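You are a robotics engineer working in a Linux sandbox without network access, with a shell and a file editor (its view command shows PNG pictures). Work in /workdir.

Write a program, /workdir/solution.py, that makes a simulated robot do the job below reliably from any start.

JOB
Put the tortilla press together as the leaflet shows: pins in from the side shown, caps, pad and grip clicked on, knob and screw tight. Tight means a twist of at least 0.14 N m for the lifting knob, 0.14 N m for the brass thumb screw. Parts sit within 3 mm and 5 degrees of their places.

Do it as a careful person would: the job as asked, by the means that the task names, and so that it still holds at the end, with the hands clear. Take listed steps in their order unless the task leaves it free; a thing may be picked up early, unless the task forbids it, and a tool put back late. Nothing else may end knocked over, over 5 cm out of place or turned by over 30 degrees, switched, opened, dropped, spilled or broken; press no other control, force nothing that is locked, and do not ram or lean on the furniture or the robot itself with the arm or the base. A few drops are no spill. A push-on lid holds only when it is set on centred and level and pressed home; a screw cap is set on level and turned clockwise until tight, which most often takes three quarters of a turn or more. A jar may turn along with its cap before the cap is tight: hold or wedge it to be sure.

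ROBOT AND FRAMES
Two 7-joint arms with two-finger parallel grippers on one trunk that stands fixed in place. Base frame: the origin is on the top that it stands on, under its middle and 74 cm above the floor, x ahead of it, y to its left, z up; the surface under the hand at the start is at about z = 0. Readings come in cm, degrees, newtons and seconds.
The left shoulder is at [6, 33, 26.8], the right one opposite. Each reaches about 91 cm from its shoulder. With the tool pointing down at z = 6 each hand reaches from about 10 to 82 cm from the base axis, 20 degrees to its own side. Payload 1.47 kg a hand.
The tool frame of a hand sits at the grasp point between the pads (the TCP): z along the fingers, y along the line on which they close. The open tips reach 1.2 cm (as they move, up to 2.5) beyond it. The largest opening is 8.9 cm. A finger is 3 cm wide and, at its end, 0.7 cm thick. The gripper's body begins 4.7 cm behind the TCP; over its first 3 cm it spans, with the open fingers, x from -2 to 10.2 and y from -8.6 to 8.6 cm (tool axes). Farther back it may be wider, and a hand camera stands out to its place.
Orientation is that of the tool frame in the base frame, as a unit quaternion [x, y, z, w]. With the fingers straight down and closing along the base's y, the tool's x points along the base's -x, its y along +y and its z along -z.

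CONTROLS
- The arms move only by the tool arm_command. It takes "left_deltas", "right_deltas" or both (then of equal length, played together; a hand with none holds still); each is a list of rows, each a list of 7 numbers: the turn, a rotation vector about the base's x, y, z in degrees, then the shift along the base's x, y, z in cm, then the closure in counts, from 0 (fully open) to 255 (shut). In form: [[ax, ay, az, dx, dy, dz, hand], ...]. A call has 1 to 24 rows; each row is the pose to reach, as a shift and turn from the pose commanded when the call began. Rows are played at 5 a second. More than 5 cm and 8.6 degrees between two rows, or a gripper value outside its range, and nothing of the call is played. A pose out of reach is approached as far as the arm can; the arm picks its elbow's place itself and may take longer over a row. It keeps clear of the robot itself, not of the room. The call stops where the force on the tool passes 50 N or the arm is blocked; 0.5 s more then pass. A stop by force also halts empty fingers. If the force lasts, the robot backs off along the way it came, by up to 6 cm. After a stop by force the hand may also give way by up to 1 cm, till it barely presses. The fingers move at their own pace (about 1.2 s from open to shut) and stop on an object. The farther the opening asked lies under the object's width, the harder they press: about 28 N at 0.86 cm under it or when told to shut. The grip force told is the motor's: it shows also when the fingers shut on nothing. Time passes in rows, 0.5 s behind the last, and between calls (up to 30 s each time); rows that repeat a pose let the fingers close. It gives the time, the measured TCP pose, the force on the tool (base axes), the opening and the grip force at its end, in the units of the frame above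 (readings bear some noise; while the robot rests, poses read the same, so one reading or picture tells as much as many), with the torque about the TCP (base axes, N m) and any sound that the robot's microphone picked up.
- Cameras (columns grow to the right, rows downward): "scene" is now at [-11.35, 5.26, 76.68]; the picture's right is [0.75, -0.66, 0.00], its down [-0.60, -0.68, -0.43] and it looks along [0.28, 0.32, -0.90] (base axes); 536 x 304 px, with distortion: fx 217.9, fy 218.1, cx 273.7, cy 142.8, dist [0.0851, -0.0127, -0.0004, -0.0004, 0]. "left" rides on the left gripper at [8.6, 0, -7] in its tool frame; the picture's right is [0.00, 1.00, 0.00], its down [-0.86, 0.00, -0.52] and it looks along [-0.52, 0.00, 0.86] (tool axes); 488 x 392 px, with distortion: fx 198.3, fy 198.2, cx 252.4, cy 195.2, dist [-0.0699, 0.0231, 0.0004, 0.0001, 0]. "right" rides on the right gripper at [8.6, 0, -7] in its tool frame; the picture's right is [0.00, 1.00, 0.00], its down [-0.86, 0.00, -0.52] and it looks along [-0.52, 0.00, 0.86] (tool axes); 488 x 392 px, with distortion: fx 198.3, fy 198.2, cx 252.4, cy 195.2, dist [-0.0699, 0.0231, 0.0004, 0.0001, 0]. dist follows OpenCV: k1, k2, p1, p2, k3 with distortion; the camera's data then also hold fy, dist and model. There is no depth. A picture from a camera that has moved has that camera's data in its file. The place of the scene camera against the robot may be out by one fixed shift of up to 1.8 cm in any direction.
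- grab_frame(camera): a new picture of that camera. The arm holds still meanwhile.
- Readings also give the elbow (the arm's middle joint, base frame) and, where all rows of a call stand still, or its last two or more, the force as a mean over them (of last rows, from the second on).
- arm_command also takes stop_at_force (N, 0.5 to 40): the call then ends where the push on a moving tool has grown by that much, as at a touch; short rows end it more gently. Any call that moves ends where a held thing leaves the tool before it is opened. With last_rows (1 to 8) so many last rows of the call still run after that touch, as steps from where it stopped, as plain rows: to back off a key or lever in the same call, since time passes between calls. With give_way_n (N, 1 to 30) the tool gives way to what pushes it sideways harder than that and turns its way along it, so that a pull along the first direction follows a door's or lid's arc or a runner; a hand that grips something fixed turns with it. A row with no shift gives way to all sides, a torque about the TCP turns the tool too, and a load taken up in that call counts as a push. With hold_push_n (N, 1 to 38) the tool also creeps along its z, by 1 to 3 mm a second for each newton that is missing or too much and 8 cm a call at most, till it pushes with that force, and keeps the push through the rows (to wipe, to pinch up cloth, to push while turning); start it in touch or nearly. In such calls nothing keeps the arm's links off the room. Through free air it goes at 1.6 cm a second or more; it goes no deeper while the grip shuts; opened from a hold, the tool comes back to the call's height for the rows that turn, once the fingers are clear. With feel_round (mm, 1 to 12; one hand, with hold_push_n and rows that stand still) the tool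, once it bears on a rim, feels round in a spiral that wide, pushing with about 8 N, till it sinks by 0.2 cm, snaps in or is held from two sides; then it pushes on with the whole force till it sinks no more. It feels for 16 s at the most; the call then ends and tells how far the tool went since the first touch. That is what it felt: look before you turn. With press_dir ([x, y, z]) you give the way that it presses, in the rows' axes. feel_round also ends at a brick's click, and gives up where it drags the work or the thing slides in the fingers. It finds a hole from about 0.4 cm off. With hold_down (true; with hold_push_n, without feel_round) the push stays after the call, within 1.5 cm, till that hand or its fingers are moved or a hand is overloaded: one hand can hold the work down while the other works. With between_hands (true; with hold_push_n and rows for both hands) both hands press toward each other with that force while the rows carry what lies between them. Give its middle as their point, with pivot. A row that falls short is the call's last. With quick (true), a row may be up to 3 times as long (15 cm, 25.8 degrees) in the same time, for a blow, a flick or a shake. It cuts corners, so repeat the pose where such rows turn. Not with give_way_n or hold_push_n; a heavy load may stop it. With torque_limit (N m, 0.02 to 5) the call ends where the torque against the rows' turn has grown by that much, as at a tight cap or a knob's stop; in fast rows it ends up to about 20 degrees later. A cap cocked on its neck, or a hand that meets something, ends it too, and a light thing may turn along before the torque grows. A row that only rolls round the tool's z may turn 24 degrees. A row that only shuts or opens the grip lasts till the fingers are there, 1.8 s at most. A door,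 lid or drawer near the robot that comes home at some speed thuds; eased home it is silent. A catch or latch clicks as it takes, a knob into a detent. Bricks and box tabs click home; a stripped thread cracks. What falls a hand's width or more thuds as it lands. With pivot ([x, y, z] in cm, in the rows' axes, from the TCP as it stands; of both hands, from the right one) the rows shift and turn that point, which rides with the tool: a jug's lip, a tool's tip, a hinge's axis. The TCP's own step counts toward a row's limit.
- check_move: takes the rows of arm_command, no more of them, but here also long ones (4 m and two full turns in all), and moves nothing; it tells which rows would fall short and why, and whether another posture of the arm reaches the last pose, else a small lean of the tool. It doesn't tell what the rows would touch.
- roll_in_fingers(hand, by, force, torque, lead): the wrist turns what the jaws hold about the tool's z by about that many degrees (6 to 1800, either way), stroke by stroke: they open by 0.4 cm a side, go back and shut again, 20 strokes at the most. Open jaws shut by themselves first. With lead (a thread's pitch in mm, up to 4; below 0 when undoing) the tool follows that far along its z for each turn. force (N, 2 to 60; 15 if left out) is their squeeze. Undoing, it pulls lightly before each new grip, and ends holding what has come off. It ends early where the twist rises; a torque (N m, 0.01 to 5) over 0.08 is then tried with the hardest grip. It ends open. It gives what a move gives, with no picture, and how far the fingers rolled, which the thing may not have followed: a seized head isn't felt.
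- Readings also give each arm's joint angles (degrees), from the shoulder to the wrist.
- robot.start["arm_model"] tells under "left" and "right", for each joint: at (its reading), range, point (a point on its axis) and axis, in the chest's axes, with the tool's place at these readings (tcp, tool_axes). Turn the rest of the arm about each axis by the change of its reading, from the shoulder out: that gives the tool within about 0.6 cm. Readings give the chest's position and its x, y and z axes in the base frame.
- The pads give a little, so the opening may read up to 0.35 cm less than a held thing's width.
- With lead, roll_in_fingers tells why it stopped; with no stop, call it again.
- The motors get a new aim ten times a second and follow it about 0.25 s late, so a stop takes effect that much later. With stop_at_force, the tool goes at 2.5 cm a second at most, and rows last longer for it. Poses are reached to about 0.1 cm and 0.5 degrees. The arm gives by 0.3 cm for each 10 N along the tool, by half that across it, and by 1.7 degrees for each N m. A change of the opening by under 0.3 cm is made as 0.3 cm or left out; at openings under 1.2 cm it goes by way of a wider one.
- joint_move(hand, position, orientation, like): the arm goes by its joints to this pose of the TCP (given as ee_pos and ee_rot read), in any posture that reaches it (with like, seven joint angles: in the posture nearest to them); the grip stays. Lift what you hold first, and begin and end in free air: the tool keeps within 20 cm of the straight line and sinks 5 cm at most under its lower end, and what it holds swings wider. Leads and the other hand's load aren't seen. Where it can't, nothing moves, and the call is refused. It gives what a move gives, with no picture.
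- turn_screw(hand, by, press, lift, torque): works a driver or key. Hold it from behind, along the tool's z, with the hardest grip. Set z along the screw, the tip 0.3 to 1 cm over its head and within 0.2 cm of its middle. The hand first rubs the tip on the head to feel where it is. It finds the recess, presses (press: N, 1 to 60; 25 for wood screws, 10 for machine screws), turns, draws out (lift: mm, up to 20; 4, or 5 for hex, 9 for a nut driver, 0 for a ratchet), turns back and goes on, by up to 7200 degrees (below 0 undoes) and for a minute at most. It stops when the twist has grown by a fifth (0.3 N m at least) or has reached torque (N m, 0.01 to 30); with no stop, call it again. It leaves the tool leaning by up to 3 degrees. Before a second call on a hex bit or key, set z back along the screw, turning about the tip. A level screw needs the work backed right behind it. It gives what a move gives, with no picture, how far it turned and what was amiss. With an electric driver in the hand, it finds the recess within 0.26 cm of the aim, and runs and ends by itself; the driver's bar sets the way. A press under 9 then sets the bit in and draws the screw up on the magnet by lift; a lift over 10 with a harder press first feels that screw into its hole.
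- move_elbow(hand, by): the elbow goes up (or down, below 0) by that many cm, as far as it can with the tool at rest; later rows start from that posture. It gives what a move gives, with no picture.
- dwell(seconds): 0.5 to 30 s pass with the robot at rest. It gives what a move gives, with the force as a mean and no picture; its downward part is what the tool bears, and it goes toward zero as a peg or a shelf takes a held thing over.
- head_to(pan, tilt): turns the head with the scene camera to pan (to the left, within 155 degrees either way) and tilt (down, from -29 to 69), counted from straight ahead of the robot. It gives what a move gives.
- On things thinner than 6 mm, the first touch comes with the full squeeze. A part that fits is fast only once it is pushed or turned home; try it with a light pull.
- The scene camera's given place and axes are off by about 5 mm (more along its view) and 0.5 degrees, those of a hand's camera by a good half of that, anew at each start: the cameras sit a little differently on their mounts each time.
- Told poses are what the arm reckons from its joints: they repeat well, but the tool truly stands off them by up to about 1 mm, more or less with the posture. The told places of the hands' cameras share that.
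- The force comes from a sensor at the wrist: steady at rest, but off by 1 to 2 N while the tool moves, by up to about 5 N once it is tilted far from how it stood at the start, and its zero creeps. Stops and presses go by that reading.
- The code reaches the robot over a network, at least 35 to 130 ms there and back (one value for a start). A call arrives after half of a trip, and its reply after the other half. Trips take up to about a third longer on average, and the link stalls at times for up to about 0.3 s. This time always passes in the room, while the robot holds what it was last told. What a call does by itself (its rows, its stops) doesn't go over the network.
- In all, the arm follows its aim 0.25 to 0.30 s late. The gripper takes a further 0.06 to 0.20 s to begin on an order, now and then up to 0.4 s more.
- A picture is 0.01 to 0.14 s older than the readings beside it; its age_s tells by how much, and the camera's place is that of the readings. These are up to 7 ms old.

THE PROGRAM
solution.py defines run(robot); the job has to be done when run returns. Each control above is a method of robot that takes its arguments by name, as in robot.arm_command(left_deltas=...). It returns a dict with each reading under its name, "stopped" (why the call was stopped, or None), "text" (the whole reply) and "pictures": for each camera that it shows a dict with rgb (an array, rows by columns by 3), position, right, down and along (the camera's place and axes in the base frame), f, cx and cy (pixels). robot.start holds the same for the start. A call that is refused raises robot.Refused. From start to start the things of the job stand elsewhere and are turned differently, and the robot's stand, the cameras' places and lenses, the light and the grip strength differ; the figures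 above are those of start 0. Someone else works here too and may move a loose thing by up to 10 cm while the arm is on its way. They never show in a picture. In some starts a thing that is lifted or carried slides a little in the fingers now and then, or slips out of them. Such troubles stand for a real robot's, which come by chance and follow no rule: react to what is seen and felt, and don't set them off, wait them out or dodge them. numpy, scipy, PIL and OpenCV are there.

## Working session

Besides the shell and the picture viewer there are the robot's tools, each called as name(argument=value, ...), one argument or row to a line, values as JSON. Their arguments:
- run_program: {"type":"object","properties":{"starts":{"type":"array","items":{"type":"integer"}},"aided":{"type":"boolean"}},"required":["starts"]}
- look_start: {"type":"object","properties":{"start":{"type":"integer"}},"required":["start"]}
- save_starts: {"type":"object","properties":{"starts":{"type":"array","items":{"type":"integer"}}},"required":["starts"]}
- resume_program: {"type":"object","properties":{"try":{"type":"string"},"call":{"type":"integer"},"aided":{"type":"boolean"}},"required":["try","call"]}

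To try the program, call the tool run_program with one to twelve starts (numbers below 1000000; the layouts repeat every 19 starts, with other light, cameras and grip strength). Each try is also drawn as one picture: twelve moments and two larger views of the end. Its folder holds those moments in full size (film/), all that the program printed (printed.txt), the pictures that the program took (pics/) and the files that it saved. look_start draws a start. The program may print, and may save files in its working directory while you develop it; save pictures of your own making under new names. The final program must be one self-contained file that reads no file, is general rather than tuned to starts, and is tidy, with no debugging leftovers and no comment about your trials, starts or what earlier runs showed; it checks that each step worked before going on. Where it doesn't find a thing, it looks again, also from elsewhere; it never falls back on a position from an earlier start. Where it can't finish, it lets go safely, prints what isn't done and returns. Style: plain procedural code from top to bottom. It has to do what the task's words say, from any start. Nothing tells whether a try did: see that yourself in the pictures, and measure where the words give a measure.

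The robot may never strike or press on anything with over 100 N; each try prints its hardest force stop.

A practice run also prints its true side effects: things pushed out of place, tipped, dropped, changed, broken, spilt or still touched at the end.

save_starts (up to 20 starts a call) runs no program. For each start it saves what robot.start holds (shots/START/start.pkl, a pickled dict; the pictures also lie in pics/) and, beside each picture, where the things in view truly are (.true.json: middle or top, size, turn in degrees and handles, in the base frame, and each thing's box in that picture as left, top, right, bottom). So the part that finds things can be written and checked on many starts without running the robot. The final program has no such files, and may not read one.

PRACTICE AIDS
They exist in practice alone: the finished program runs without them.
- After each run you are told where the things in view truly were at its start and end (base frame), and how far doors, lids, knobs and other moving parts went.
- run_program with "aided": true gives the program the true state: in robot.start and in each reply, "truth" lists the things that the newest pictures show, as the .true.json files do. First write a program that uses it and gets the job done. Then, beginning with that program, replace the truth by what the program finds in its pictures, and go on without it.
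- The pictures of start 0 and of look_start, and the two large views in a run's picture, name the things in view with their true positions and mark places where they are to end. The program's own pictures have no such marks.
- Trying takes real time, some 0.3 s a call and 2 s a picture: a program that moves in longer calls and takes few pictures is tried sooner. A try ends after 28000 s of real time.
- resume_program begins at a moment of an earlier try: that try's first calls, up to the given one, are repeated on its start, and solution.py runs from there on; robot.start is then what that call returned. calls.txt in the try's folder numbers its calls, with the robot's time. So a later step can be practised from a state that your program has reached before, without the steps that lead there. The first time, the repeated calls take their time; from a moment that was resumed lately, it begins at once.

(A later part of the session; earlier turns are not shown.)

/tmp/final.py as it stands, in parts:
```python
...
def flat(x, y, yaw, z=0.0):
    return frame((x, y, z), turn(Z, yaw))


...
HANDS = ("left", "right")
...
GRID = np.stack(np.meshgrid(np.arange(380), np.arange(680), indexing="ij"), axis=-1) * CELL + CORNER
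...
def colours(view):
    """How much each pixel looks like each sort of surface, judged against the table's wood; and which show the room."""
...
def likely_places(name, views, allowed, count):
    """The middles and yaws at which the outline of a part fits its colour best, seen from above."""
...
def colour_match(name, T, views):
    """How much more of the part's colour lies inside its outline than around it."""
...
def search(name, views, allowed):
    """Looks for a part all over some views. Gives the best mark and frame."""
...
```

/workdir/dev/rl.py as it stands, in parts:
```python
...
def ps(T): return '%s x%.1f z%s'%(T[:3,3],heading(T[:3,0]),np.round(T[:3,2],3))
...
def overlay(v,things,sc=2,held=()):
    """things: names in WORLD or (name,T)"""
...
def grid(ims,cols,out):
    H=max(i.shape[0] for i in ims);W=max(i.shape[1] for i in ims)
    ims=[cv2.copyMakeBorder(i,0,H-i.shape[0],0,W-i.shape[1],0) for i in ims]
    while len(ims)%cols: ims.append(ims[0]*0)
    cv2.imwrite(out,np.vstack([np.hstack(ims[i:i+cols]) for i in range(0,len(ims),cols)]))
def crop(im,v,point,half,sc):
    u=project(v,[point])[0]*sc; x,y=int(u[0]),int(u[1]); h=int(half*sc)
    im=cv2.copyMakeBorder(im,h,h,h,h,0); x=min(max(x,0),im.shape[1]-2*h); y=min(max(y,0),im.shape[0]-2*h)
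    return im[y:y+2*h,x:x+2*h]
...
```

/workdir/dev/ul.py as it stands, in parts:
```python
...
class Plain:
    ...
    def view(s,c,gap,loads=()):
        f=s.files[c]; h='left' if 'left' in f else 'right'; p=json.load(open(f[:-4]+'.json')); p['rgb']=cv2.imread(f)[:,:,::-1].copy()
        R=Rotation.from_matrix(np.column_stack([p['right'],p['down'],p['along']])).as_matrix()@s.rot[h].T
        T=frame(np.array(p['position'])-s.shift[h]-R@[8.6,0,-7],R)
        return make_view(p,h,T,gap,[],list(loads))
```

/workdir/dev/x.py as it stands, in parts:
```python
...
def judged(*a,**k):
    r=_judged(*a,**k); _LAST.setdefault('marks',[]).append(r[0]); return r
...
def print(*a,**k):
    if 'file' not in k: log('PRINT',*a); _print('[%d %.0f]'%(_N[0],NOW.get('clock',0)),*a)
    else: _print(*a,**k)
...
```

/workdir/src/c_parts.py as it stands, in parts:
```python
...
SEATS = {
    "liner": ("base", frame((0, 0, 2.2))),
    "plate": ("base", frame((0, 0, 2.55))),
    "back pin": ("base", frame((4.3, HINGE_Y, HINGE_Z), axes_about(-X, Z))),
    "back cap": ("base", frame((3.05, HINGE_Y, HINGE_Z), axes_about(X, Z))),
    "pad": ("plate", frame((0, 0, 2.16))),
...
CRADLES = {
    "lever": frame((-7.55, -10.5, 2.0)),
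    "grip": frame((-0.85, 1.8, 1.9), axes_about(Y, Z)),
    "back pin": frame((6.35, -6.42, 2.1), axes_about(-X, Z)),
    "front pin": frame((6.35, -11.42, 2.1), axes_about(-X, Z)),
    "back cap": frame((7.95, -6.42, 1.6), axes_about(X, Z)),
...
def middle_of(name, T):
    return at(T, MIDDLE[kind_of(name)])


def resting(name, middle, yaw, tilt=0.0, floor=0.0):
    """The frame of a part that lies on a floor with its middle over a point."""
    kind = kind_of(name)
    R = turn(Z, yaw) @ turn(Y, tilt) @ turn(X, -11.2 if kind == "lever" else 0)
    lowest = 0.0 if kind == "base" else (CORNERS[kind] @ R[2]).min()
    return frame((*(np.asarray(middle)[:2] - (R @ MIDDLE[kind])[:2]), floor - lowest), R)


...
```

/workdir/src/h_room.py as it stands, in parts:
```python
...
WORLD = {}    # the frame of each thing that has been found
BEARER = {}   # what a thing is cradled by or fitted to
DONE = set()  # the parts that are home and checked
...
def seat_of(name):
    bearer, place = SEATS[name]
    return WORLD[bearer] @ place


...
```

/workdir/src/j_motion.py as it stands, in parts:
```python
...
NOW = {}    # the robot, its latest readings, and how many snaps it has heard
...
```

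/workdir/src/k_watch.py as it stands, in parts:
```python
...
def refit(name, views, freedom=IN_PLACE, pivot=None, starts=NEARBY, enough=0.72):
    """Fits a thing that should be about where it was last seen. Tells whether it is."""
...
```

View /workdir/v/a.png

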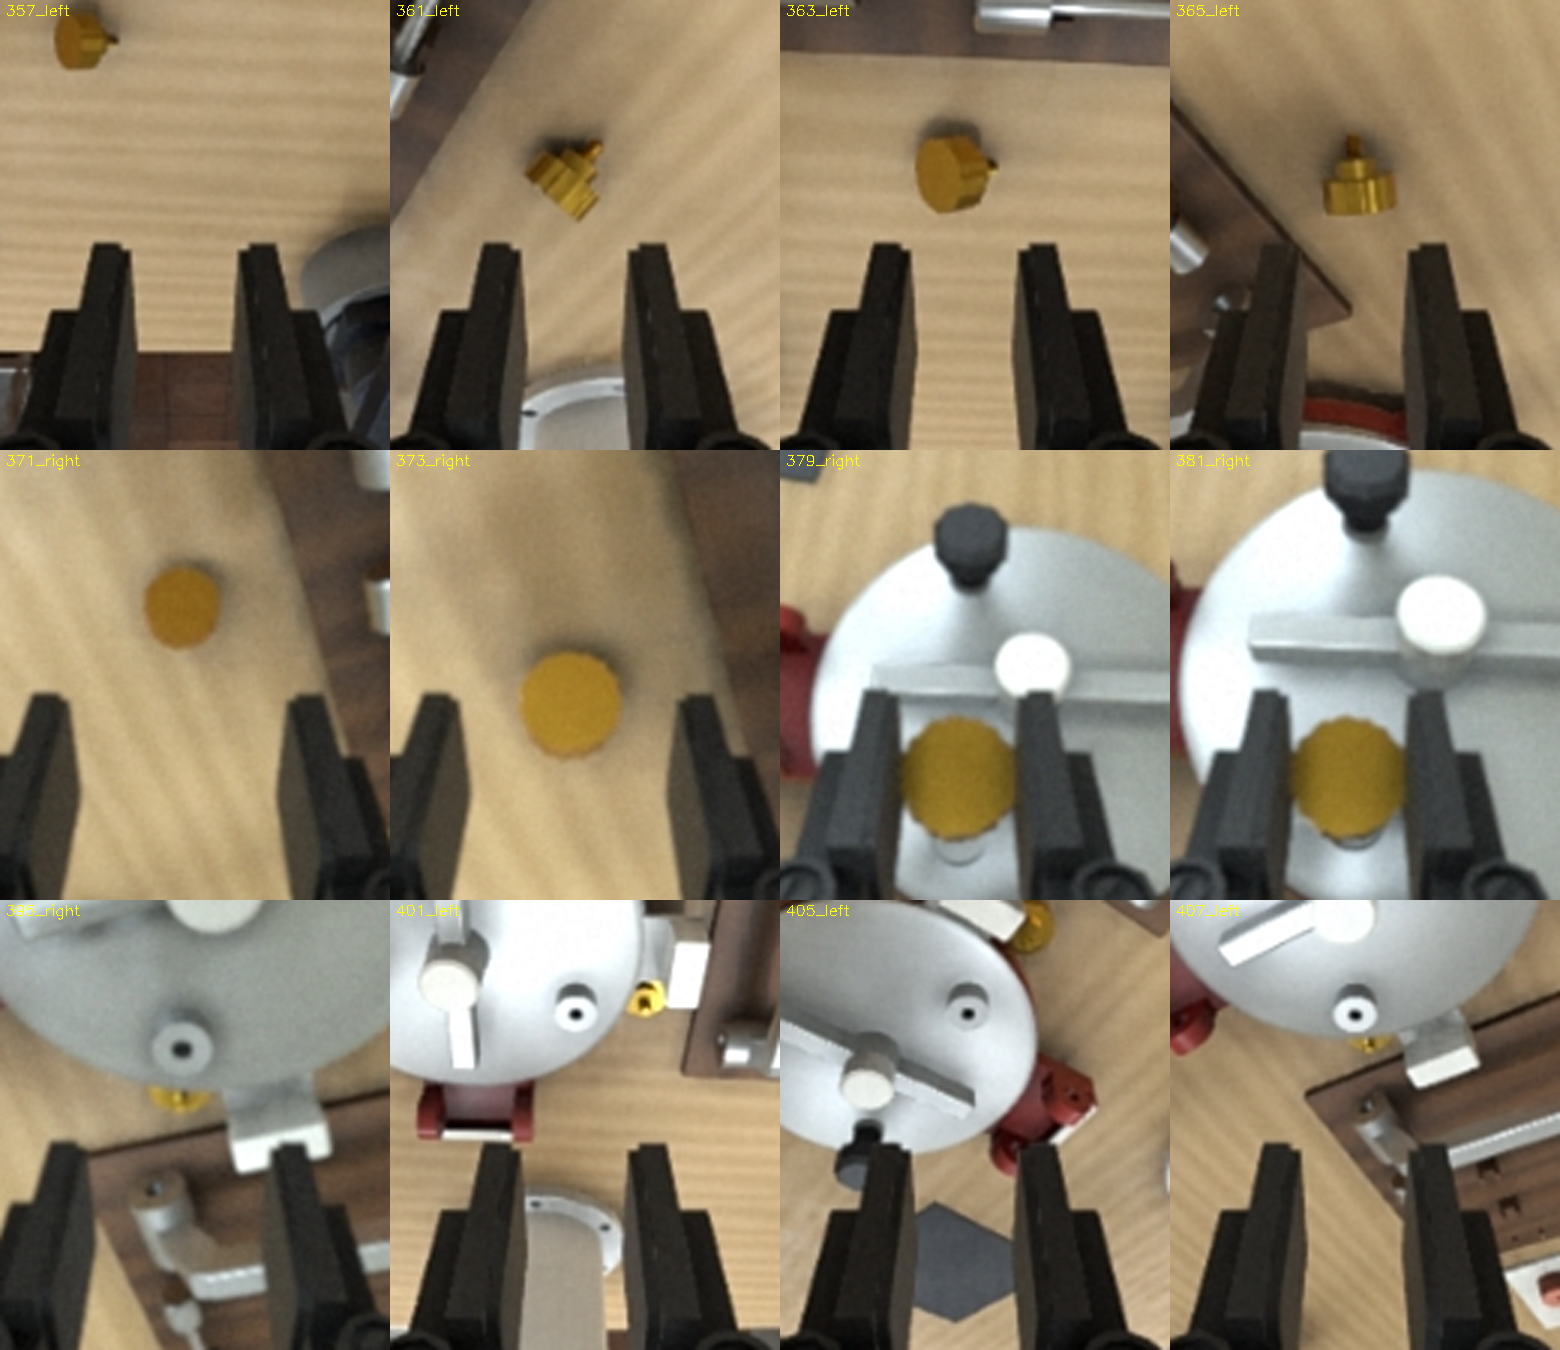

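```bash
cd /workdir && grep -l -E "(screw|knob) is not on its seat" runs/*/printed.txt; echo; grep -l "put together" runs/*/printed.txt | wc -l; echo; for f in runs/04[1-9]*/printed.txt runs/05[0-9]*/printed.txt; do if grep -q -E "put together|Not done" $f; then sed 's/^\[[0-9 ]*\] //' $f | grep -v -E "cpu|put together|INJECT|hardest"; fi; done | sed 's/\[.*\]//' | sort | uniq -c | sort -rn | head -60
cat > dev/t_136.py <<'E'
exec(open('/workdir/dev/ul.py').read())
U=Plain('059_start136')
NOW['troubles']=2
WORLD['base']=flat(31.9,35.1,-92); WORLD['board']=flat(36.1,13.4,-93)
for n in ('liner','plate','back pin','back cap','pad','knob'):
    WORLD[n]=seat_of(n); BEARER[n]=SEATS[n][0]; DONE.add(n)
for n in ('lever','grip','front pin','front cap'):
    WORLD[n]=WORLD['board']@CRADLES[n]; BEARER[n]='board'
for h in HANDS:
    for v in U.cal[h]: colours(v)
views=[U.view(c,2.0) for c in (401,405,407)]
print(refit('base',views),ps(WORLD['base']))
true=resting('screw',(28.4,27.1),0,180)
for v in views:
    print('colour',colour_match('screw',true,[v]),judged('screw',true,[v])[0])
print(judged('screw',true,views))
allowed=np.linalg.norm(GRID-[29.5,30.2],axis=-1)<16
print(likely_places('screw',views,allowed,3))
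r=search('screw',views,allowed); print(r[0], r[1] is not None and ps(r[1]))
ims=[]
for v in views:
    ims.append(crop(overlay(v,[('screw',true),'base','liner'],4),v,middle_of('screw',true),50,4))
for v in views:
    g=cv2.cvtColor((colours(v)['gold']*255).astype(np.uint8),cv2.COLOR_GRAY2BGR)
    ims.append(crop(cv2.resize(g,None,fx=4,fy=4),v,middle_of('screw',true),50,4))
grid(ims,3,'/workdir/v/a.png')
E
python3 dev/t_136.py
```

```text
runs/044_start68/printed.txt
runs/059_start136/printed.txt

113

     14 screw: the screw can't be found
      8 back cap: the back cap has not clicked
      7 pad: the pad is not where it was
      7 front cap: the front cap is held the wrong way round
      7 front cap: the front cap can't be taken
      6 liner: the base is not where it was
      3 pad: the pad is not on its seat
      3 lever: the lever lies askew
      3 back pin: the back pin does not go home
      2 screw: the screw is not where it was
      2 screw: the screw is not on its seat
      2 screw: the screw has slipped out of the fingers
      2 plate: the plate has turned in the fingers
      2 pad: the pad has slipped out of the fingers
      2 pad: the pad does not go in
      2 liner: the liner is not where it was
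      2 liner: the base has been moved
      2 grip: the grip has slipped out of the fingers
      2 front pin: the front pin or its seat has shifted
      2 front pin: the front pin does not go in
      2 front cap: the front cap is not on its seat
      2 front cap: the front cap has not clicked
      2 back cap: the back cap is not where it was
      2 back cap: the back cap has slipped out of the fingers
      1 screw: the fingers met something on their way to the screw
      1 plate: the plate does not go in
      1 liner: the right hand did not get to 
      1 lever: the lever stops short of its seat
      1 knob: the knob is not where it was
      1 knob: the knob has slipped out of the fingers
      1 knob: the knob does not go in
      1 grip: the grip stops short of its seat
      1 grip: the grip is not where it was
      1 grip: the grip has turned in the fingers
      1 front pin: the front pin stops short of its seat
      1 front cap: the front cap has turned in the fingers
      1 Not done: screw, lever, front pin, front cap, grip
      1 Not done: front cap, grip
left told [ 0.06  0.01 -0.07] fit [-0.24  0.06  0.62] [ 0.05  0.05 -0.06] share 0.86
right told [-0.03  0.02 -0.06] fit [ 0.26  0.21 -0.09] [ 0.03  0.07 -0.1 ] share 0.74
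True [31.87 35.24  0.  ] x-92.0 z[0. 0. 1.]
colour 0.3046856224536896 1.0638236363191862
colour 0.501768171787262 1.2769264895865258
colour 0.10017013549804688 0.7490484043955803
(1.0401162573595366, array([[-1.  , -0.  ,  0.  , 28.37],
       [-0.  ,  1.  ,  0.  , 27.19],
       [-0.  ,  0.  , -1.  ,  2.63],
       [ 0.  ,  0.  ,  0.  ,  1.  ]]))
[(array([28.25, 26.75]), np.float64(0.0), 0.7823159694671631)]
0.48937834529515123 [29.76 26.74  0.24] x176.4 z[-0.84  0.05  0.54]
```

View /workdir/v/a.png

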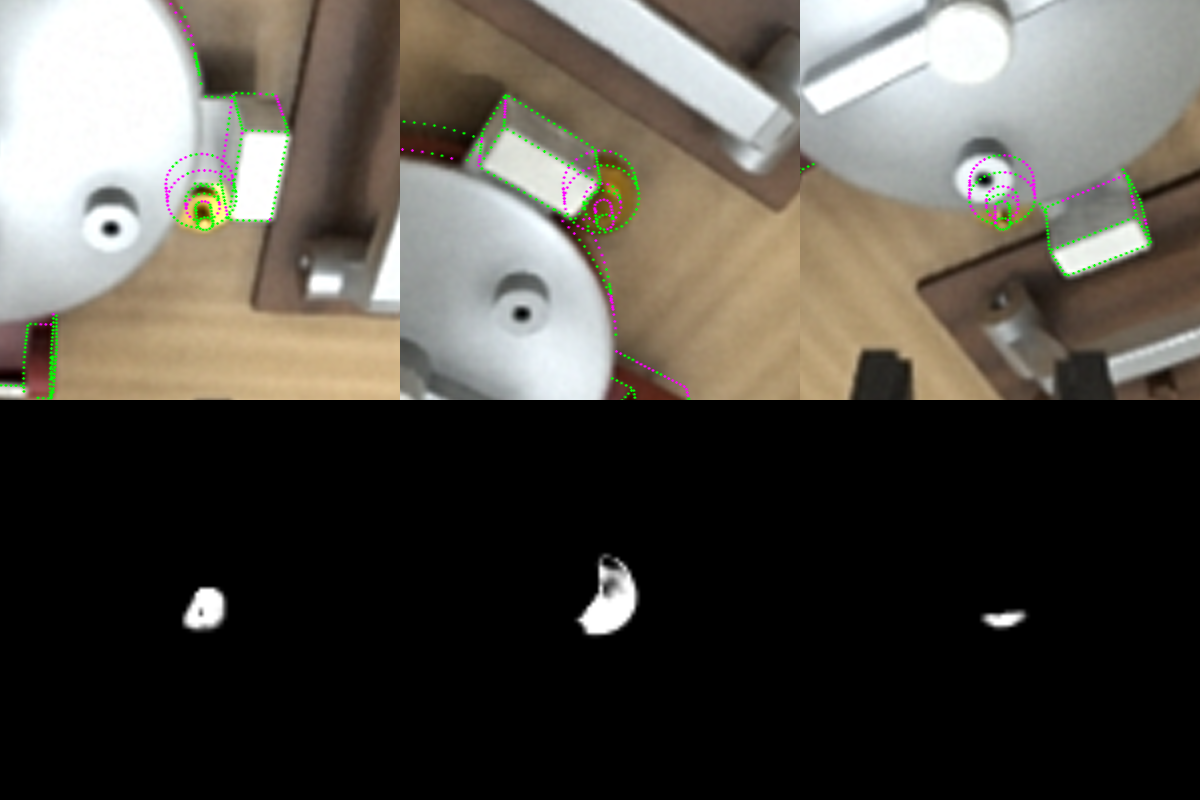

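```bash
cd /workdir && cat runs/044_start68/printed.txt; n=$(grep -n "not on its seat" runs/044_start68/log.txt | head -1 | cut -d: -f1); sed -n $((n-45)),$((n+12))p runs/044_start68/log.txt | cut -c1-230; cat dev/e70.py
```

```text
[249 596] screw: the screw has slipped out of the fingers
[289 671] screw: the screw is not on its seat
[531 1246] The press is put together.
[531 1246] cpu 129
 251  600.4     look right [ 48.   -14.59  20.34] x29.9 z[-0.15 -0.09 -0.98]
 252  603.0     travelled right [ 48.04 -20.37  20.3 ] x-30.0 z[-0.15  0.08 -0.98] q[ 14.   1.  -1. 119.   7.  68.  40.]
 253  603.0     look right [ 48.04 -20.37  20.3 ] x-30.0 z[-0.15  0.08 -0.98]
 254  607.7     travelled right [ 43.16 -11.83  20.34] x89.9 z[-0.   -0.18 -0.98] q[ 24.  -2.  10. 123.  -9.  65. -52.]
 255  607.7     look right [ 43.16 -11.83  20.34] x89.9 z[-0.   -0.18 -0.98]
 255  607.7     search screw mark 1.48 [ 43.54 -18.85   0.18] x2.5 z[0.84 0.04 0.55] ERR [-0.47 -0.2  -0.81] tilt 57/160 cpu 3.0
 255  607.7 == work_on screw
 256  613.5   travelled right [ 48.14 -16.78  11.46] x30.0 z[-0.15 -0.09 -0.98] q[ 19.  12.   3. 120.  -3.  58.  -6.]
 257  613.5   look right [ 48.14 -16.78  11.46] x30.0 z[-0.15 -0.09 -0.98]
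 258  616.1   travelled right [ 48.09 -20.81  11.51] x-29.9 z[-0.15  0.09 -0.98] q[ 16.   8.  -3. 126.   9.  54.  37.]
 259  616.1   look right [ 48.09 -20.81  11.51] x-29.9 z[-0.15  0.09 -0.98]
 260  620.8   travelled right [ 44.67 -14.73  11.44] x90.1 z[-0.   -0.17 -0.98] q[ 20.   5.   9. 131. -12.  50. -53.]
 261  620.8   look right [ 44.67 -14.73  11.44] x90.1 z[-0.   -0.17 -0.98]
 261  620.8   search screw mark 1.11 [ 45.38 -20.24   0.23] x99.6 z[-0.14  0.83  0.55] ERR [ 0.1  -0.56 -0.75] tilt 57/160 cpu 2.8
 261  620.8 == work_on screw
 261  620.8   fetch screw
 261  620.8     way_to_seat right cost 6.4 start-tool [ 44.91 -17.47   3.24] x-80.4 z[ 0.11 -0.66 -0.74] goal-tool [28.65 14.38  7.3 ] x80.0 z[-0.04 -0.26 -0.97]
 263  631.1     travelled right [ 44.9  -17.53  11.28] x-80.5 z[ 0.11 -0.66 -0.74] q[ 44.  16.  -5. 122. -37.  70. 141.]
 265  632.8     look right [ 44.9  -17.52  11.28] x-80.4 z[ 0.11 -0.66 -0.74]
 265  632.8     loose screw mark 1.46 [ 45.26 -20.32   0.23] x94.7 z[-0.07  0.84  0.55] ERR [ 0.07 -0.63 -0.75] tilt 57/160
 267  634.3     look right [ 45.17 -16.93   5.59] x-82.1 z[ 0.04 -0.67 -0.74]
 267  634.3     loose screw mark 1.49 [ 45.19 -20.35   0.23] x92.6 z[-0.04  0.84  0.55] ERR [ 0.04 -0.65 -0.75] tilt 57/160
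 271  639.8     push left 0.06 lim 6 at [ 45.14 -17.54   3.18]
 272  641.2     closed on screw gap 2.39 at [ 45.14 -17.53   3.19] x-82.0 z[ 0.01 -0.67 -0.74]
 273  642.7     push left 0.06 lim 10 at [ 45.13 -17.55   4.75]
 273  642.7 == work_on screw
 273  642.7   deliver screw
 276  650.5     travelled right [28.73 14.31 12.46] x79.5 z[-0.05 -0.26 -0.96] q[ 39.  32.  33.  94. -20.  75.  -1.]
 277  650.5     look right [28.73 14.31 12.46] x79.5 z[-0.05 -0.26 -0.96]
 277  650.5     load share 0.61 n5 moved [-0.04 -0.    0.01] turned [ 0. -0.  0.] ERR [ 0.04 -0.18 -0.9 ] tilt 0/143 TAKEN ERR [ 0.05 -0.14 -0.9 ] tilt 0/143 s0 0.60
 277  650.5     refit base True share 0.59 col 0.57 [31.73 17.56  0.  ] x-101.6 z[0. 0. 1.] ERR [0.03 0.06 0.24] yaw 0.4 cpu 1.2
 277  650.5     refit plate True share 0.84 col 0.89 [31.8  17.7   2.47] x-102.8 z[ 0. -0.  1.] ERR [ 0.06 -0.03 -0.05] yaw 0.2
 278  654.2     push left 0.11 lim 6 at [28.62 14.25  8.97]
 279  654.2     look right [28.62 14.25  8.97] x80.5 z[-0.04 -0.26 -0.96]
 279  654.2     refit base True share 0.57 col 0.59 [31.72 17.56  0.  ] x-101.5 z[0. 0. 1.] ERR [0.02 0.06 0.24] yaw 0.5 cpu 2.2
 279  654.2     refit plate True share 0.80 col 0.87 [31.79 17.71  2.48] x-102.7 z[ 0. -0.  1.] ERR [ 0.05 -0.02 -0.04] yaw 0.3
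 281  660.2     push left 0.03 lim 4 at [28.72 14.31  8.15]
 284  665.1     let go
 284  665.1 == work_on screw
 286  666.6   . joint r [29.53, 14.12, 18.02] F [-0.3 -0.4 -0.4] gap 3.63   t=668.1
 287  669.8   travelled right [28.49 13.32 12.85] x62.1 z[-0. -0. -1.] q[ 62.  15.   2. 115.  -0.  50.   2.]
 289  670.6   look right [28.49 13.32 12.85] x62.1 z[-0. -0. -1.]
 289  670.6   refit base True share 0.60 col 0.77 [31.7  17.57  0.  ] x-101.7 z[0. 0. 1.] ERR [0.   0.07 0.24] yaw 0.3 cpu 1.2
 289  670.6   refit plate True share 0.83 col 0.92 [31.75 17.73  2.45] x-102.8 z[-0. -0.  1.] ERR [-0.   -0.   -0.06] yaw 0.2
 289  670.6   refit screw False share 0.29 col 0.00 [28.49 13.34  3.29] x-102.8 z[-0. -0.  1.] ERR [9.89 7.64 3.3 ] tilt 0/180
 289  670.6   LOSE screw is not on its seat marks 0
 289  670.6 PRINT screw: the screw is not on its seat
 289  670.6 == work_on screw
 289  670.6   find screw
 292  677.6     . joint l [26.05, 76.98, 38.01] F [ 0.2 -0.4 -0.4] gap 3.41   t=679.2
 294  685.2     travelled left [33.25 10.49 20.32] x-29.9 z[-0.15  0.08 -0.98] q[  4. -16.  32. 133.  10.  70.   1.]
 295  685.2     look left [33.25 10.49 20.32] x-29.9 z[-0.15  0.08 -0.98]
 297  686.4     . joint l [33.28, 10.5, 20.36] F [ 1.  -0.5 -0.4] gap 3.41   t=687.9
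 298  690.5     travelled left [28.47  7.77 20.24] x-90.3 z[ 0.    0.18 -0.98] q[ 47. -18.   5. 138.  -5.  68. -36.]
 299  690.5     look left [28.47  7.77 20.24] x-90.3 z[ 0.    0.18 -0.98]
 300  695.2     travelled left [33.35 16.16 20.39] x30.4 z[-0.15 -0.09 -0.98] q[ 24. -23.   2. 143.  10.  66.  52.]
 301  695.2     look left [33.35 16.16 20.39] x30.4 z[-0.15 -0.09 -0.98]
 301  695.2     refit screw False share 0.31 col 0.00 [28.49 13.34  3.29] x-102.8 z[-0. -0.  1.] ERR [9.89 7.64 3.3 ] tilt 0/180

# fault injection on the back cap; ends when the back cap is home
import zlib
_MODE={}
_check_load0=check_load
def check_load(views):
    if LOAD['name']=='back cap' and not _MODE.get('done'):
        _MODE['done']=True; m=_MODE['m']; hand=LOAD['hand']; print('INJECT',m)
        if m==0:
            swap_ends(); raise Trouble('injected: belief reversed')
        if m==1:
            start=seat_of('back cap')@frame(Z*1.5); here=load_frame()
            move(hand,shifted(tool(hand),start[:3,3]-here[:3,3]+Z*0.1))
            move(hand,shifted(tool(hand),-2.2*Z),.5)
            move(hand,shifted(tool(hand),-1.25*start[:3,2]),.5,stop_at_force=4)
            let_go(hand,2.8); lose('back cap','injected: left beside the base')
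        if m==3:
            move(hand,shifted(tool(hand),(seat_of('back cap')@frame(Z*0.7))[:3,3]-load_frame()[:3,3]+Z*2+WORLD['base'][:3,1]*-1.6))
            move(hand,shifted(tool(hand),-4.3*Z),.5,stop_at_force=4)
            let_go(hand,2.4); lose('back cap','injected: left in the corner')
        if m==2:
            set_gap_raw(hand); lose('back cap','injected: dropped over the hinge')
    return _check_load0(views)
def set_gap_raw(hand):
    CLOSURE[hand]=150; play(hand,[tool(hand)]*6)
_work0=work_on
class _End(BaseException): pass
def work_on(name):
    if name=='pad': raise _End()
    return _work0(name)
_run1=run
def run(robot):
    _MODE['m']=(1,1,2,1,3,3)[zlib.crc32(robot.start['pictures']['left']['rgb'].tobytes())%6]
    try: _run1(robot)
    except _End: print('back cap home')
```

View /workdir/runs/059_start129/film.png

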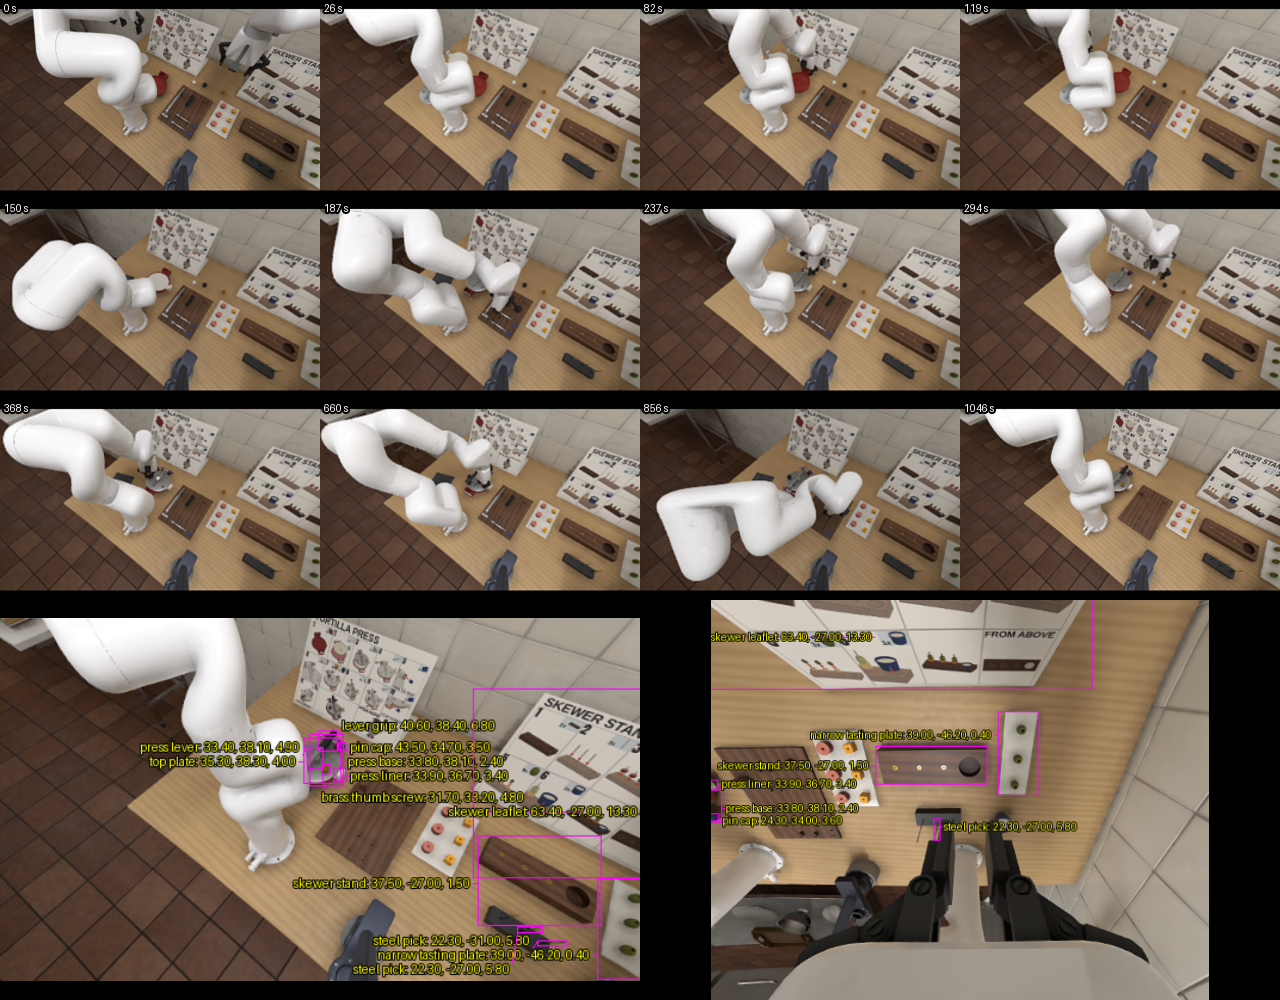

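```bash
cd /workdir && grep -v -E "^[0-9]+ [0-9.]+ s (arm_command|grab_frame)$" runs/059_start129/calls.txt | head -40; ls runs/059_start129/film; grep -h "stop.*force\|force on the tool" runs/0[45]*/log.txt | grep -v "push on" | cut -c1-200 | head -20
```

```text
12 22.4 s joint_move
37 89.2 s joint_move
135 239.9 s joint_move
223 447.0 s roll_in_fingers
224 509.5 s roll_in_fingers
225 534.3 s roll_in_fingers
230 540.7 s joint_move
234 547.2 s joint_move
264 659.9 s roll_in_fingers
265 722.5 s roll_in_fingers
266 747.3 s roll_in_fingers
299 798.7 s joint_move
328 847.3 s joint_move
350 883.6 s joint_move
370 922.1 s joint_move
422 1008.1 s joint_move
428 1021.0 s joint_move
438 1039.8 s joint_move
00_0s.png
01_26s.png
02_82s.png
03_119s.png
04_150s.png
05_187s.png
06_237s.png
07_294s.png
08_368s.png
09_660s.png
10_856s.png
11_1046s.png
 204  373.5   . arm_c l [17.81, 62.39, 8.62] F [ 0.  -1.1  1.1] gap 0.0 stopped in row 10 (left hand): the force on the tool changed by as muc  t=376.1
 205  376.1   . arm_c l [17.81, 62.39, 8.62] F [ 0.1 -0.7  1.1] gap 0.0 stopped in row 3 (left hand): the force on the tool changed by as much  t=377.4
 325  856.5     . arm_c l [18.35, 64.87, 8.87] F [ 0.4 -0.1  0.9] gap 1.41 stopped in row 9 (left hand): the force on the tool changed by as much  t=859.1
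 217  390.5   . arm_c l [34.1, 28.81, 8.63] F [-1.3 -0.3  1.1] gap 0.0 stopped in row 10 (left hand): the force on the tool changed by as muc  t=393.1
 218  393.1   . arm_c l [34.11, 28.85, 8.63] F [-1.3 -0.1  1.1] gap 0.0 stopped in row 4 (left hand): the force on the tool changed by as much  t=394.5
 246  437.2     . arm_c l [31.86, 33.78, 8.06] F [-0.3 -0.7  0.1] gap 2.76 stopped in row 10 (left hand): the force on the tool changed by as muc  t=440.4
 247  440.4     . arm_c l [31.86, 33.78, 8.06] F [-0.9 -0.1  0.8] gap 2.76 stopped in row 3 (left hand): the force on the tool changed by as much  t=441.5
 165  292.4   . arm_c l [20.27, 59.0, 8.67] F [ 0.  -0.3  1.1] gap 0.0 stopped in row 10 (left hand): the force on the tool changed by as muc  t=295.0
 166  295.0   . arm_c l [20.26, 58.99, 8.67] F [ 0.1 -0.3  1. ] gap 0.0 stopped in row 3 (left hand): the force on the tool changed by as much  t=296.3
 191  332.0     . arm_c l [16.73, 63.29, 8.09] F [ 0.5 -0.4  0.4] gap 2.72 stopped in row 9 (left hand): the force on the tool changed by as much  t=335.0
 192  335.0     . arm_c l [16.74, 63.32, 8.09] F [0.6 0.4 0.2] gap 2.72 stopped in row 3 (left hand): the force on the tool changed by as much  t=336.1
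  34   78.5     . arm_c l [41.83, 38.06, 3.22] F [ 4.7  0.4 -0.2] gap 5.8 stopped in row 8 (left hand): the force on the tool passed its limit a  t=80.5
 198  344.0     . arm_c l [33.01, 38.04, 7.83] F [ 0.2  0.2 -0.3] gap 2.35 stopped in row 11 (left hand): the force on the tool changed by as muc  t=347.6
 205  354.2   . arm_c l [32.95, 38.03, 8.57] F [0.1 0.  0.6] gap 0.0 stopped in row 9 (left hand): the force on the tool changed by as much  t=356.5
 206  356.5   . arm_c l [32.95, 38.02, 8.57] F [-0.1 -0.2  0.8] gap 0.0 stopped in row 3 (left hand): the force on the tool changed by as much  t=357.6
 231  393.6     . arm_c l [30.11, 42.7, 7.93] F [ 1.  -0.2 -0.6] gap 2.76 stopped in row 9 (left hand): the force on the tool changed by as much  t=396.5
 232  396.5     . arm_c l [30.14, 42.71, 7.93] F [ 1.3 -0.4 -0.2] gap 2.76 stopped in row 2 (left hand): the force on the tool changed by as much  t=397.4
 315  805.2     . arm_c l [30.78, 37.73, 11.42] F [ 0.4 -0.2 -0.8] gap 1.4 stopped in row 6 (left hand): the force on the tool changed by as much  t=807.8
 316  807.8     . arm_c l [30.75, 37.75, 11.33] F [ 0.4 -0.2 -1.5] gap 1.4 stopped in row 3 (left hand): the force on the tool changed by as much  t=809.1
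 319  811.3     . arm_c l [30.75, 37.65, 11.44] F [ 0.4 -0.2 -2. ] gap 1.4 stopped in row 6 (left hand): the force on the tool changed by as much  t=813.0
```

```bash
cd /workdir && grep -l "passed its limit" runs/*/log.txt; for f in $(grep -l "passed its limit" runs/0[3-5]*/log.txt); do echo == $f; n=$(grep -n "passed its limit" $f | head -1 | cut -d: -f1); sed -n $((n-8)),$((n+6))p $f | cut -c1-250; done; sed -n 20,40p runs/059_start129/calls.txt; sed -n 20,40p runs/047_start99/calls.txt
```

```text
runs/027_start0/log.txt
runs/032_start16/log.txt
runs/041_start53/log.txt
runs/044_start69/log.txt
runs/044_start78/log.txt
== runs/032_start16/log.txt
 161  282.6   refit pad True share 0.73 col 0.05 [32.42 28.53  4.73] x-91.7 z[-0.01 -0.    1.  ] ERR [-0.09  0.02 -0.07] tilt 0/0
 161  282.6   out_of_seat pad 0.12
 163  284.2   . arm_c l [32.43, 28.52, 8.62] F [ 0.2 -0.5  0.8] gap 0.0 stopped in row 9 (left hand): the force on the tool changed by as much  t=286.6
 164  286.6   . arm_c l [32.49, 28.53, 8.63] F [ 0.2 -0.1  0.7] gap 0.0 stopped in row 4 (left hand): the force on the tool changed by as much  t=287.9
 164  287.9   push left 0.70 lim 6 at [32.49 28.53  8.63]
 165  287.9   . arm_c l [32.51, 28.51, 8.61] F [-1.5 -0.2  5.2] gap 0.0   t=289.0
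 166  289.0   . arm_c l [32.51, 28.52, 8.6] F [-4.3 -1.3 12.7] gap 0.0   t=290.1
 167  290.1   . arm_c l [32.51, 28.5, 8.58] F [-5.4  0.7 17.3] gap 0.0   t=291.2
 168  291.2   . arm_c l [32.59, 28.5, 8.53] F [ 0.  -0.6  1. ] gap 0.0 stopped in row 2 (left hand): the force on the tool passed its limit a ['heard: snap'] t=292.2
 169  293.5 == work_on knob
 169  293.5 == work_on knob
 169  293.5   find knob
 170  296.0     travelled left [14.21 11.38 20.31] x-60.4 z[-0.08  0.15 -0.98] q[ 52. -40.  14. 153.   9.  77.  -1.]
 171  296.0     look left [14.21 11.38 20.31] x-60.4 z[-0.08  0.15 -0.98]
 172  298.7     travelled left [17.17 16.22 20.35] x0.1 z[-0.18 -0.   -0.98] q[ 34. -52.  11. 160.  16.  80.  37.]
== runs/041_start53/log.txt
  26   70.2     travelled left [39.76 38.04 11.41] x-0.2 z[-0.   -0.01 -1.  ] q[-55. -20.  48. 152.  22.  44. -26.]
  28   72.0     look left [39.75 38.04 11.41] x-0.2 z[ 0. -0. -1.]
  28   72.0     loose base mark 1.59 [29.84 37.99  0.  ] x-90.0 z[0. 0. 1.] ERR [-0.06 -0.11  0.24] yaw 0.0
  30   73.3     look left [39.74 38.01  5.99] x0.2 z[-0.    0.01 -1.  ]
  30   73.3     loose base mark 1.46 [29.82 37.99  0.  ] x-90.0 z[0. 0. 1.] ERR [-0.08 -0.11  0.24] yaw 0.0
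  31   75.5     push left 0.06 lim 6 at [39.71 37.95  3.38]
  33   76.5     . arm_c l [39.71, 37.98, 3.4] F [-3.3 -1.1  3.8] gap 5.8   t=78.5
  33   78.5     closed on base gap 5.80 at [39.71 37.98  3.4 ] x-0.1 z[-0.  0. -1.]
  34   78.5     . arm_c l [41.83, 38.06, 3.22] F [ 4.7  0.4 -0.2] gap 5.8 stopped in row 8 (left hand): the force on the tool passed its limit a  t=80.5
  36   83.3 == work_on liner
  36   83.3   find base
  38   84.7     . joint l [41.62, 38.09, 17.96] F [ 0.2  0.  -0.2] gap 7.68   t=86.5
  39   87.8     travelled left [37.49 38.03 20.32] x0.0 z[-0.18  0.   -0.98] q[ -8. -20.   0. 139.  -2.  70.  -7.]
  40   87.8     look left [37.49 38.03 20.32] x0.0 z[-0.18  0.   -0.98]
  41   90.3     travelled left [34.66 42.84 20.36] x60.0 z[-0.09 -0.15 -0.98] q[-21. -25.  -2. 144.   6.  69.  35.]
== runs/044_start69/log.txt
 197  357.9   refit pad True share 0.73 col 0.15 [18.05 62.53  4.97] x168.6 z[-0.01  0.    1.  ] ERR [-0.06  0.13  0.17] tilt 0/0
 197  357.9   out_of_seat pad 0.32
 199  359.4   . arm_c l [18.15, 62.52, 8.68] F [1.  1.3 1.2] gap 0.0 stopped in row 9 (left hand): the force on the tool changed by as much  t=361.8
 200  361.8   . arm_c l [18.15, 62.55, 8.68] F [0.8 1.3 1.3] gap 0.0 stopped in row 4 (left hand): the force on the tool changed by as much  t=363.1
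 200  363.1   push left 0.70 lim 6 at [18.15 62.55  8.68]
 201  363.1   . arm_c l [18.17, 62.54, 8.67] F [ 1.1 -0.8  7.2] gap 0.0   t=364.1
 202  364.1   . arm_c l [18.17, 62.54, 8.65] F [ 0.2 -2.8 12.1] gap 0.0   t=365.1
 203  365.1   . arm_c l [18.18, 62.55, 8.64] F [-0.5 -4.8 16.9] gap 0.0   t=366.1
 204  366.1   . arm_c l [18.2, 62.61, 8.56] F [0.6 0.6 1.7] gap 0.0 stopped in row 2 (left hand): the force on the tool passed its limit a ['heard: snap'] t=367.2
 205  368.4 == work_on knob
 205  368.4   make_room 3.0
 205  368.4     roomier 0 from [18.17 62.57  0.  ] x168.5 z[0. 0. 1.] cramp 0.6
 205  368.4     roomier 0 from [18.17 62.57  0.  ] x168.5 z[0. 0. 1.] cramp 0.6
 205  368.4     way_to_shove base None
 205  368.4 == work_on knob
== runs/044_start78/log.txt
 201  371.6   refit pad True share 0.80 col 0.07 [35.95 37.08  4.83] x117.6 z[0. 0. 1.] ERR [-0.05 -0.02  0.03] tilt 0/0
 201  371.6   out_of_seat pad 0.19
 203  373.2   . arm_c l [35.95, 37.12, 8.64] F [ 0.  -0.3  0.8] gap 0.0 stopped in row 10 (left hand): the force on the tool changed by as muc  t=375.8
 204  375.8   . arm_c l [35.95, 37.08, 8.64] F [-0.2 -0.3  0.9] gap 0.0 stopped in row 3 (left hand): the force on the tool changed by as much  t=377.0
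 204  377.0   push left 0.68 lim 6 at [35.95 37.08  8.64]
 205  377.0   . arm_c l [36.0, 37.09, 8.63] F [-1.4 -0.3  4.7] gap 0.0   t=378.0
 206  378.0   . arm_c l [36.0, 37.08, 8.61] F [-4.4  0.7 11.9] gap 0.0   t=379.0
 207  379.0   . arm_c l [36.0, 37.1, 8.59] F [-5.4 -1.  16.4] gap 0.0   t=380.0
 208  380.0   . arm_c l [36.03, 37.08, 8.5] F [-0.2 -0.6  0.8] gap 0.0 stopped in row 2 (left hand): the force on the tool passed its limit a ['heard: snap'] t=381.0
 209  382.2 == work_on knob
 209  382.2   make_room 3.0
 209  382.2     roomier 0 from [35.93 37.05  0.  ] x118.0 z[0. 0. 1.] cramp 1.7
 209  382.2     roomier 0 from [35.93 37.05  0.  ] x118.0 z[0. 0. 1.] cramp 1.7
 209  382.2     way_to_shove base None
 209  382.2 == work_on knob
20 36.1 s arm_command
21 36.2 s grab_frame
22 68.5 s arm_command
23 70.1 s arm_command
24 70.2 s grab_frame
25 71.6 s arm_command
26 71.7 s grab_frame
27 72.9 s arm_command
28 74.8 s arm_command
29 75.8 s arm_command
30 77.8 s arm_command
31 78.9 s arm_command
32 81.9 s arm_command
33 83.0 s arm_command
34 84.7 s arm_command
35 85.9 s arm_command
36 87.4 s arm_command
37 89.2 s joint_move
38 91.1 s arm_command
39 91.2 s grab_frame
40 93.7 s arm_command
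20 33.6 s arm_command
21 33.7 s grab_frame
22 65.7 s arm_command
23 67.6 s arm_command
24 67.7 s grab_frame
25 69.0 s arm_command
26 69.1 s grab_frame
27 71.3 s arm_command
28 73.3 s arm_command
29 74.3 s arm_command
30 76.2 s arm_command
31 77.2 s arm_command
32 79.3 s arm_command
33 80.5 s arm_command
34 82.0 s arm_command
35 83.7 s joint_move
36 85.4 s arm_command
37 85.5 s grab_frame
38 88.0 s arm_command
39 88.1 s grab_frame
40 92.6 s arm_command
```

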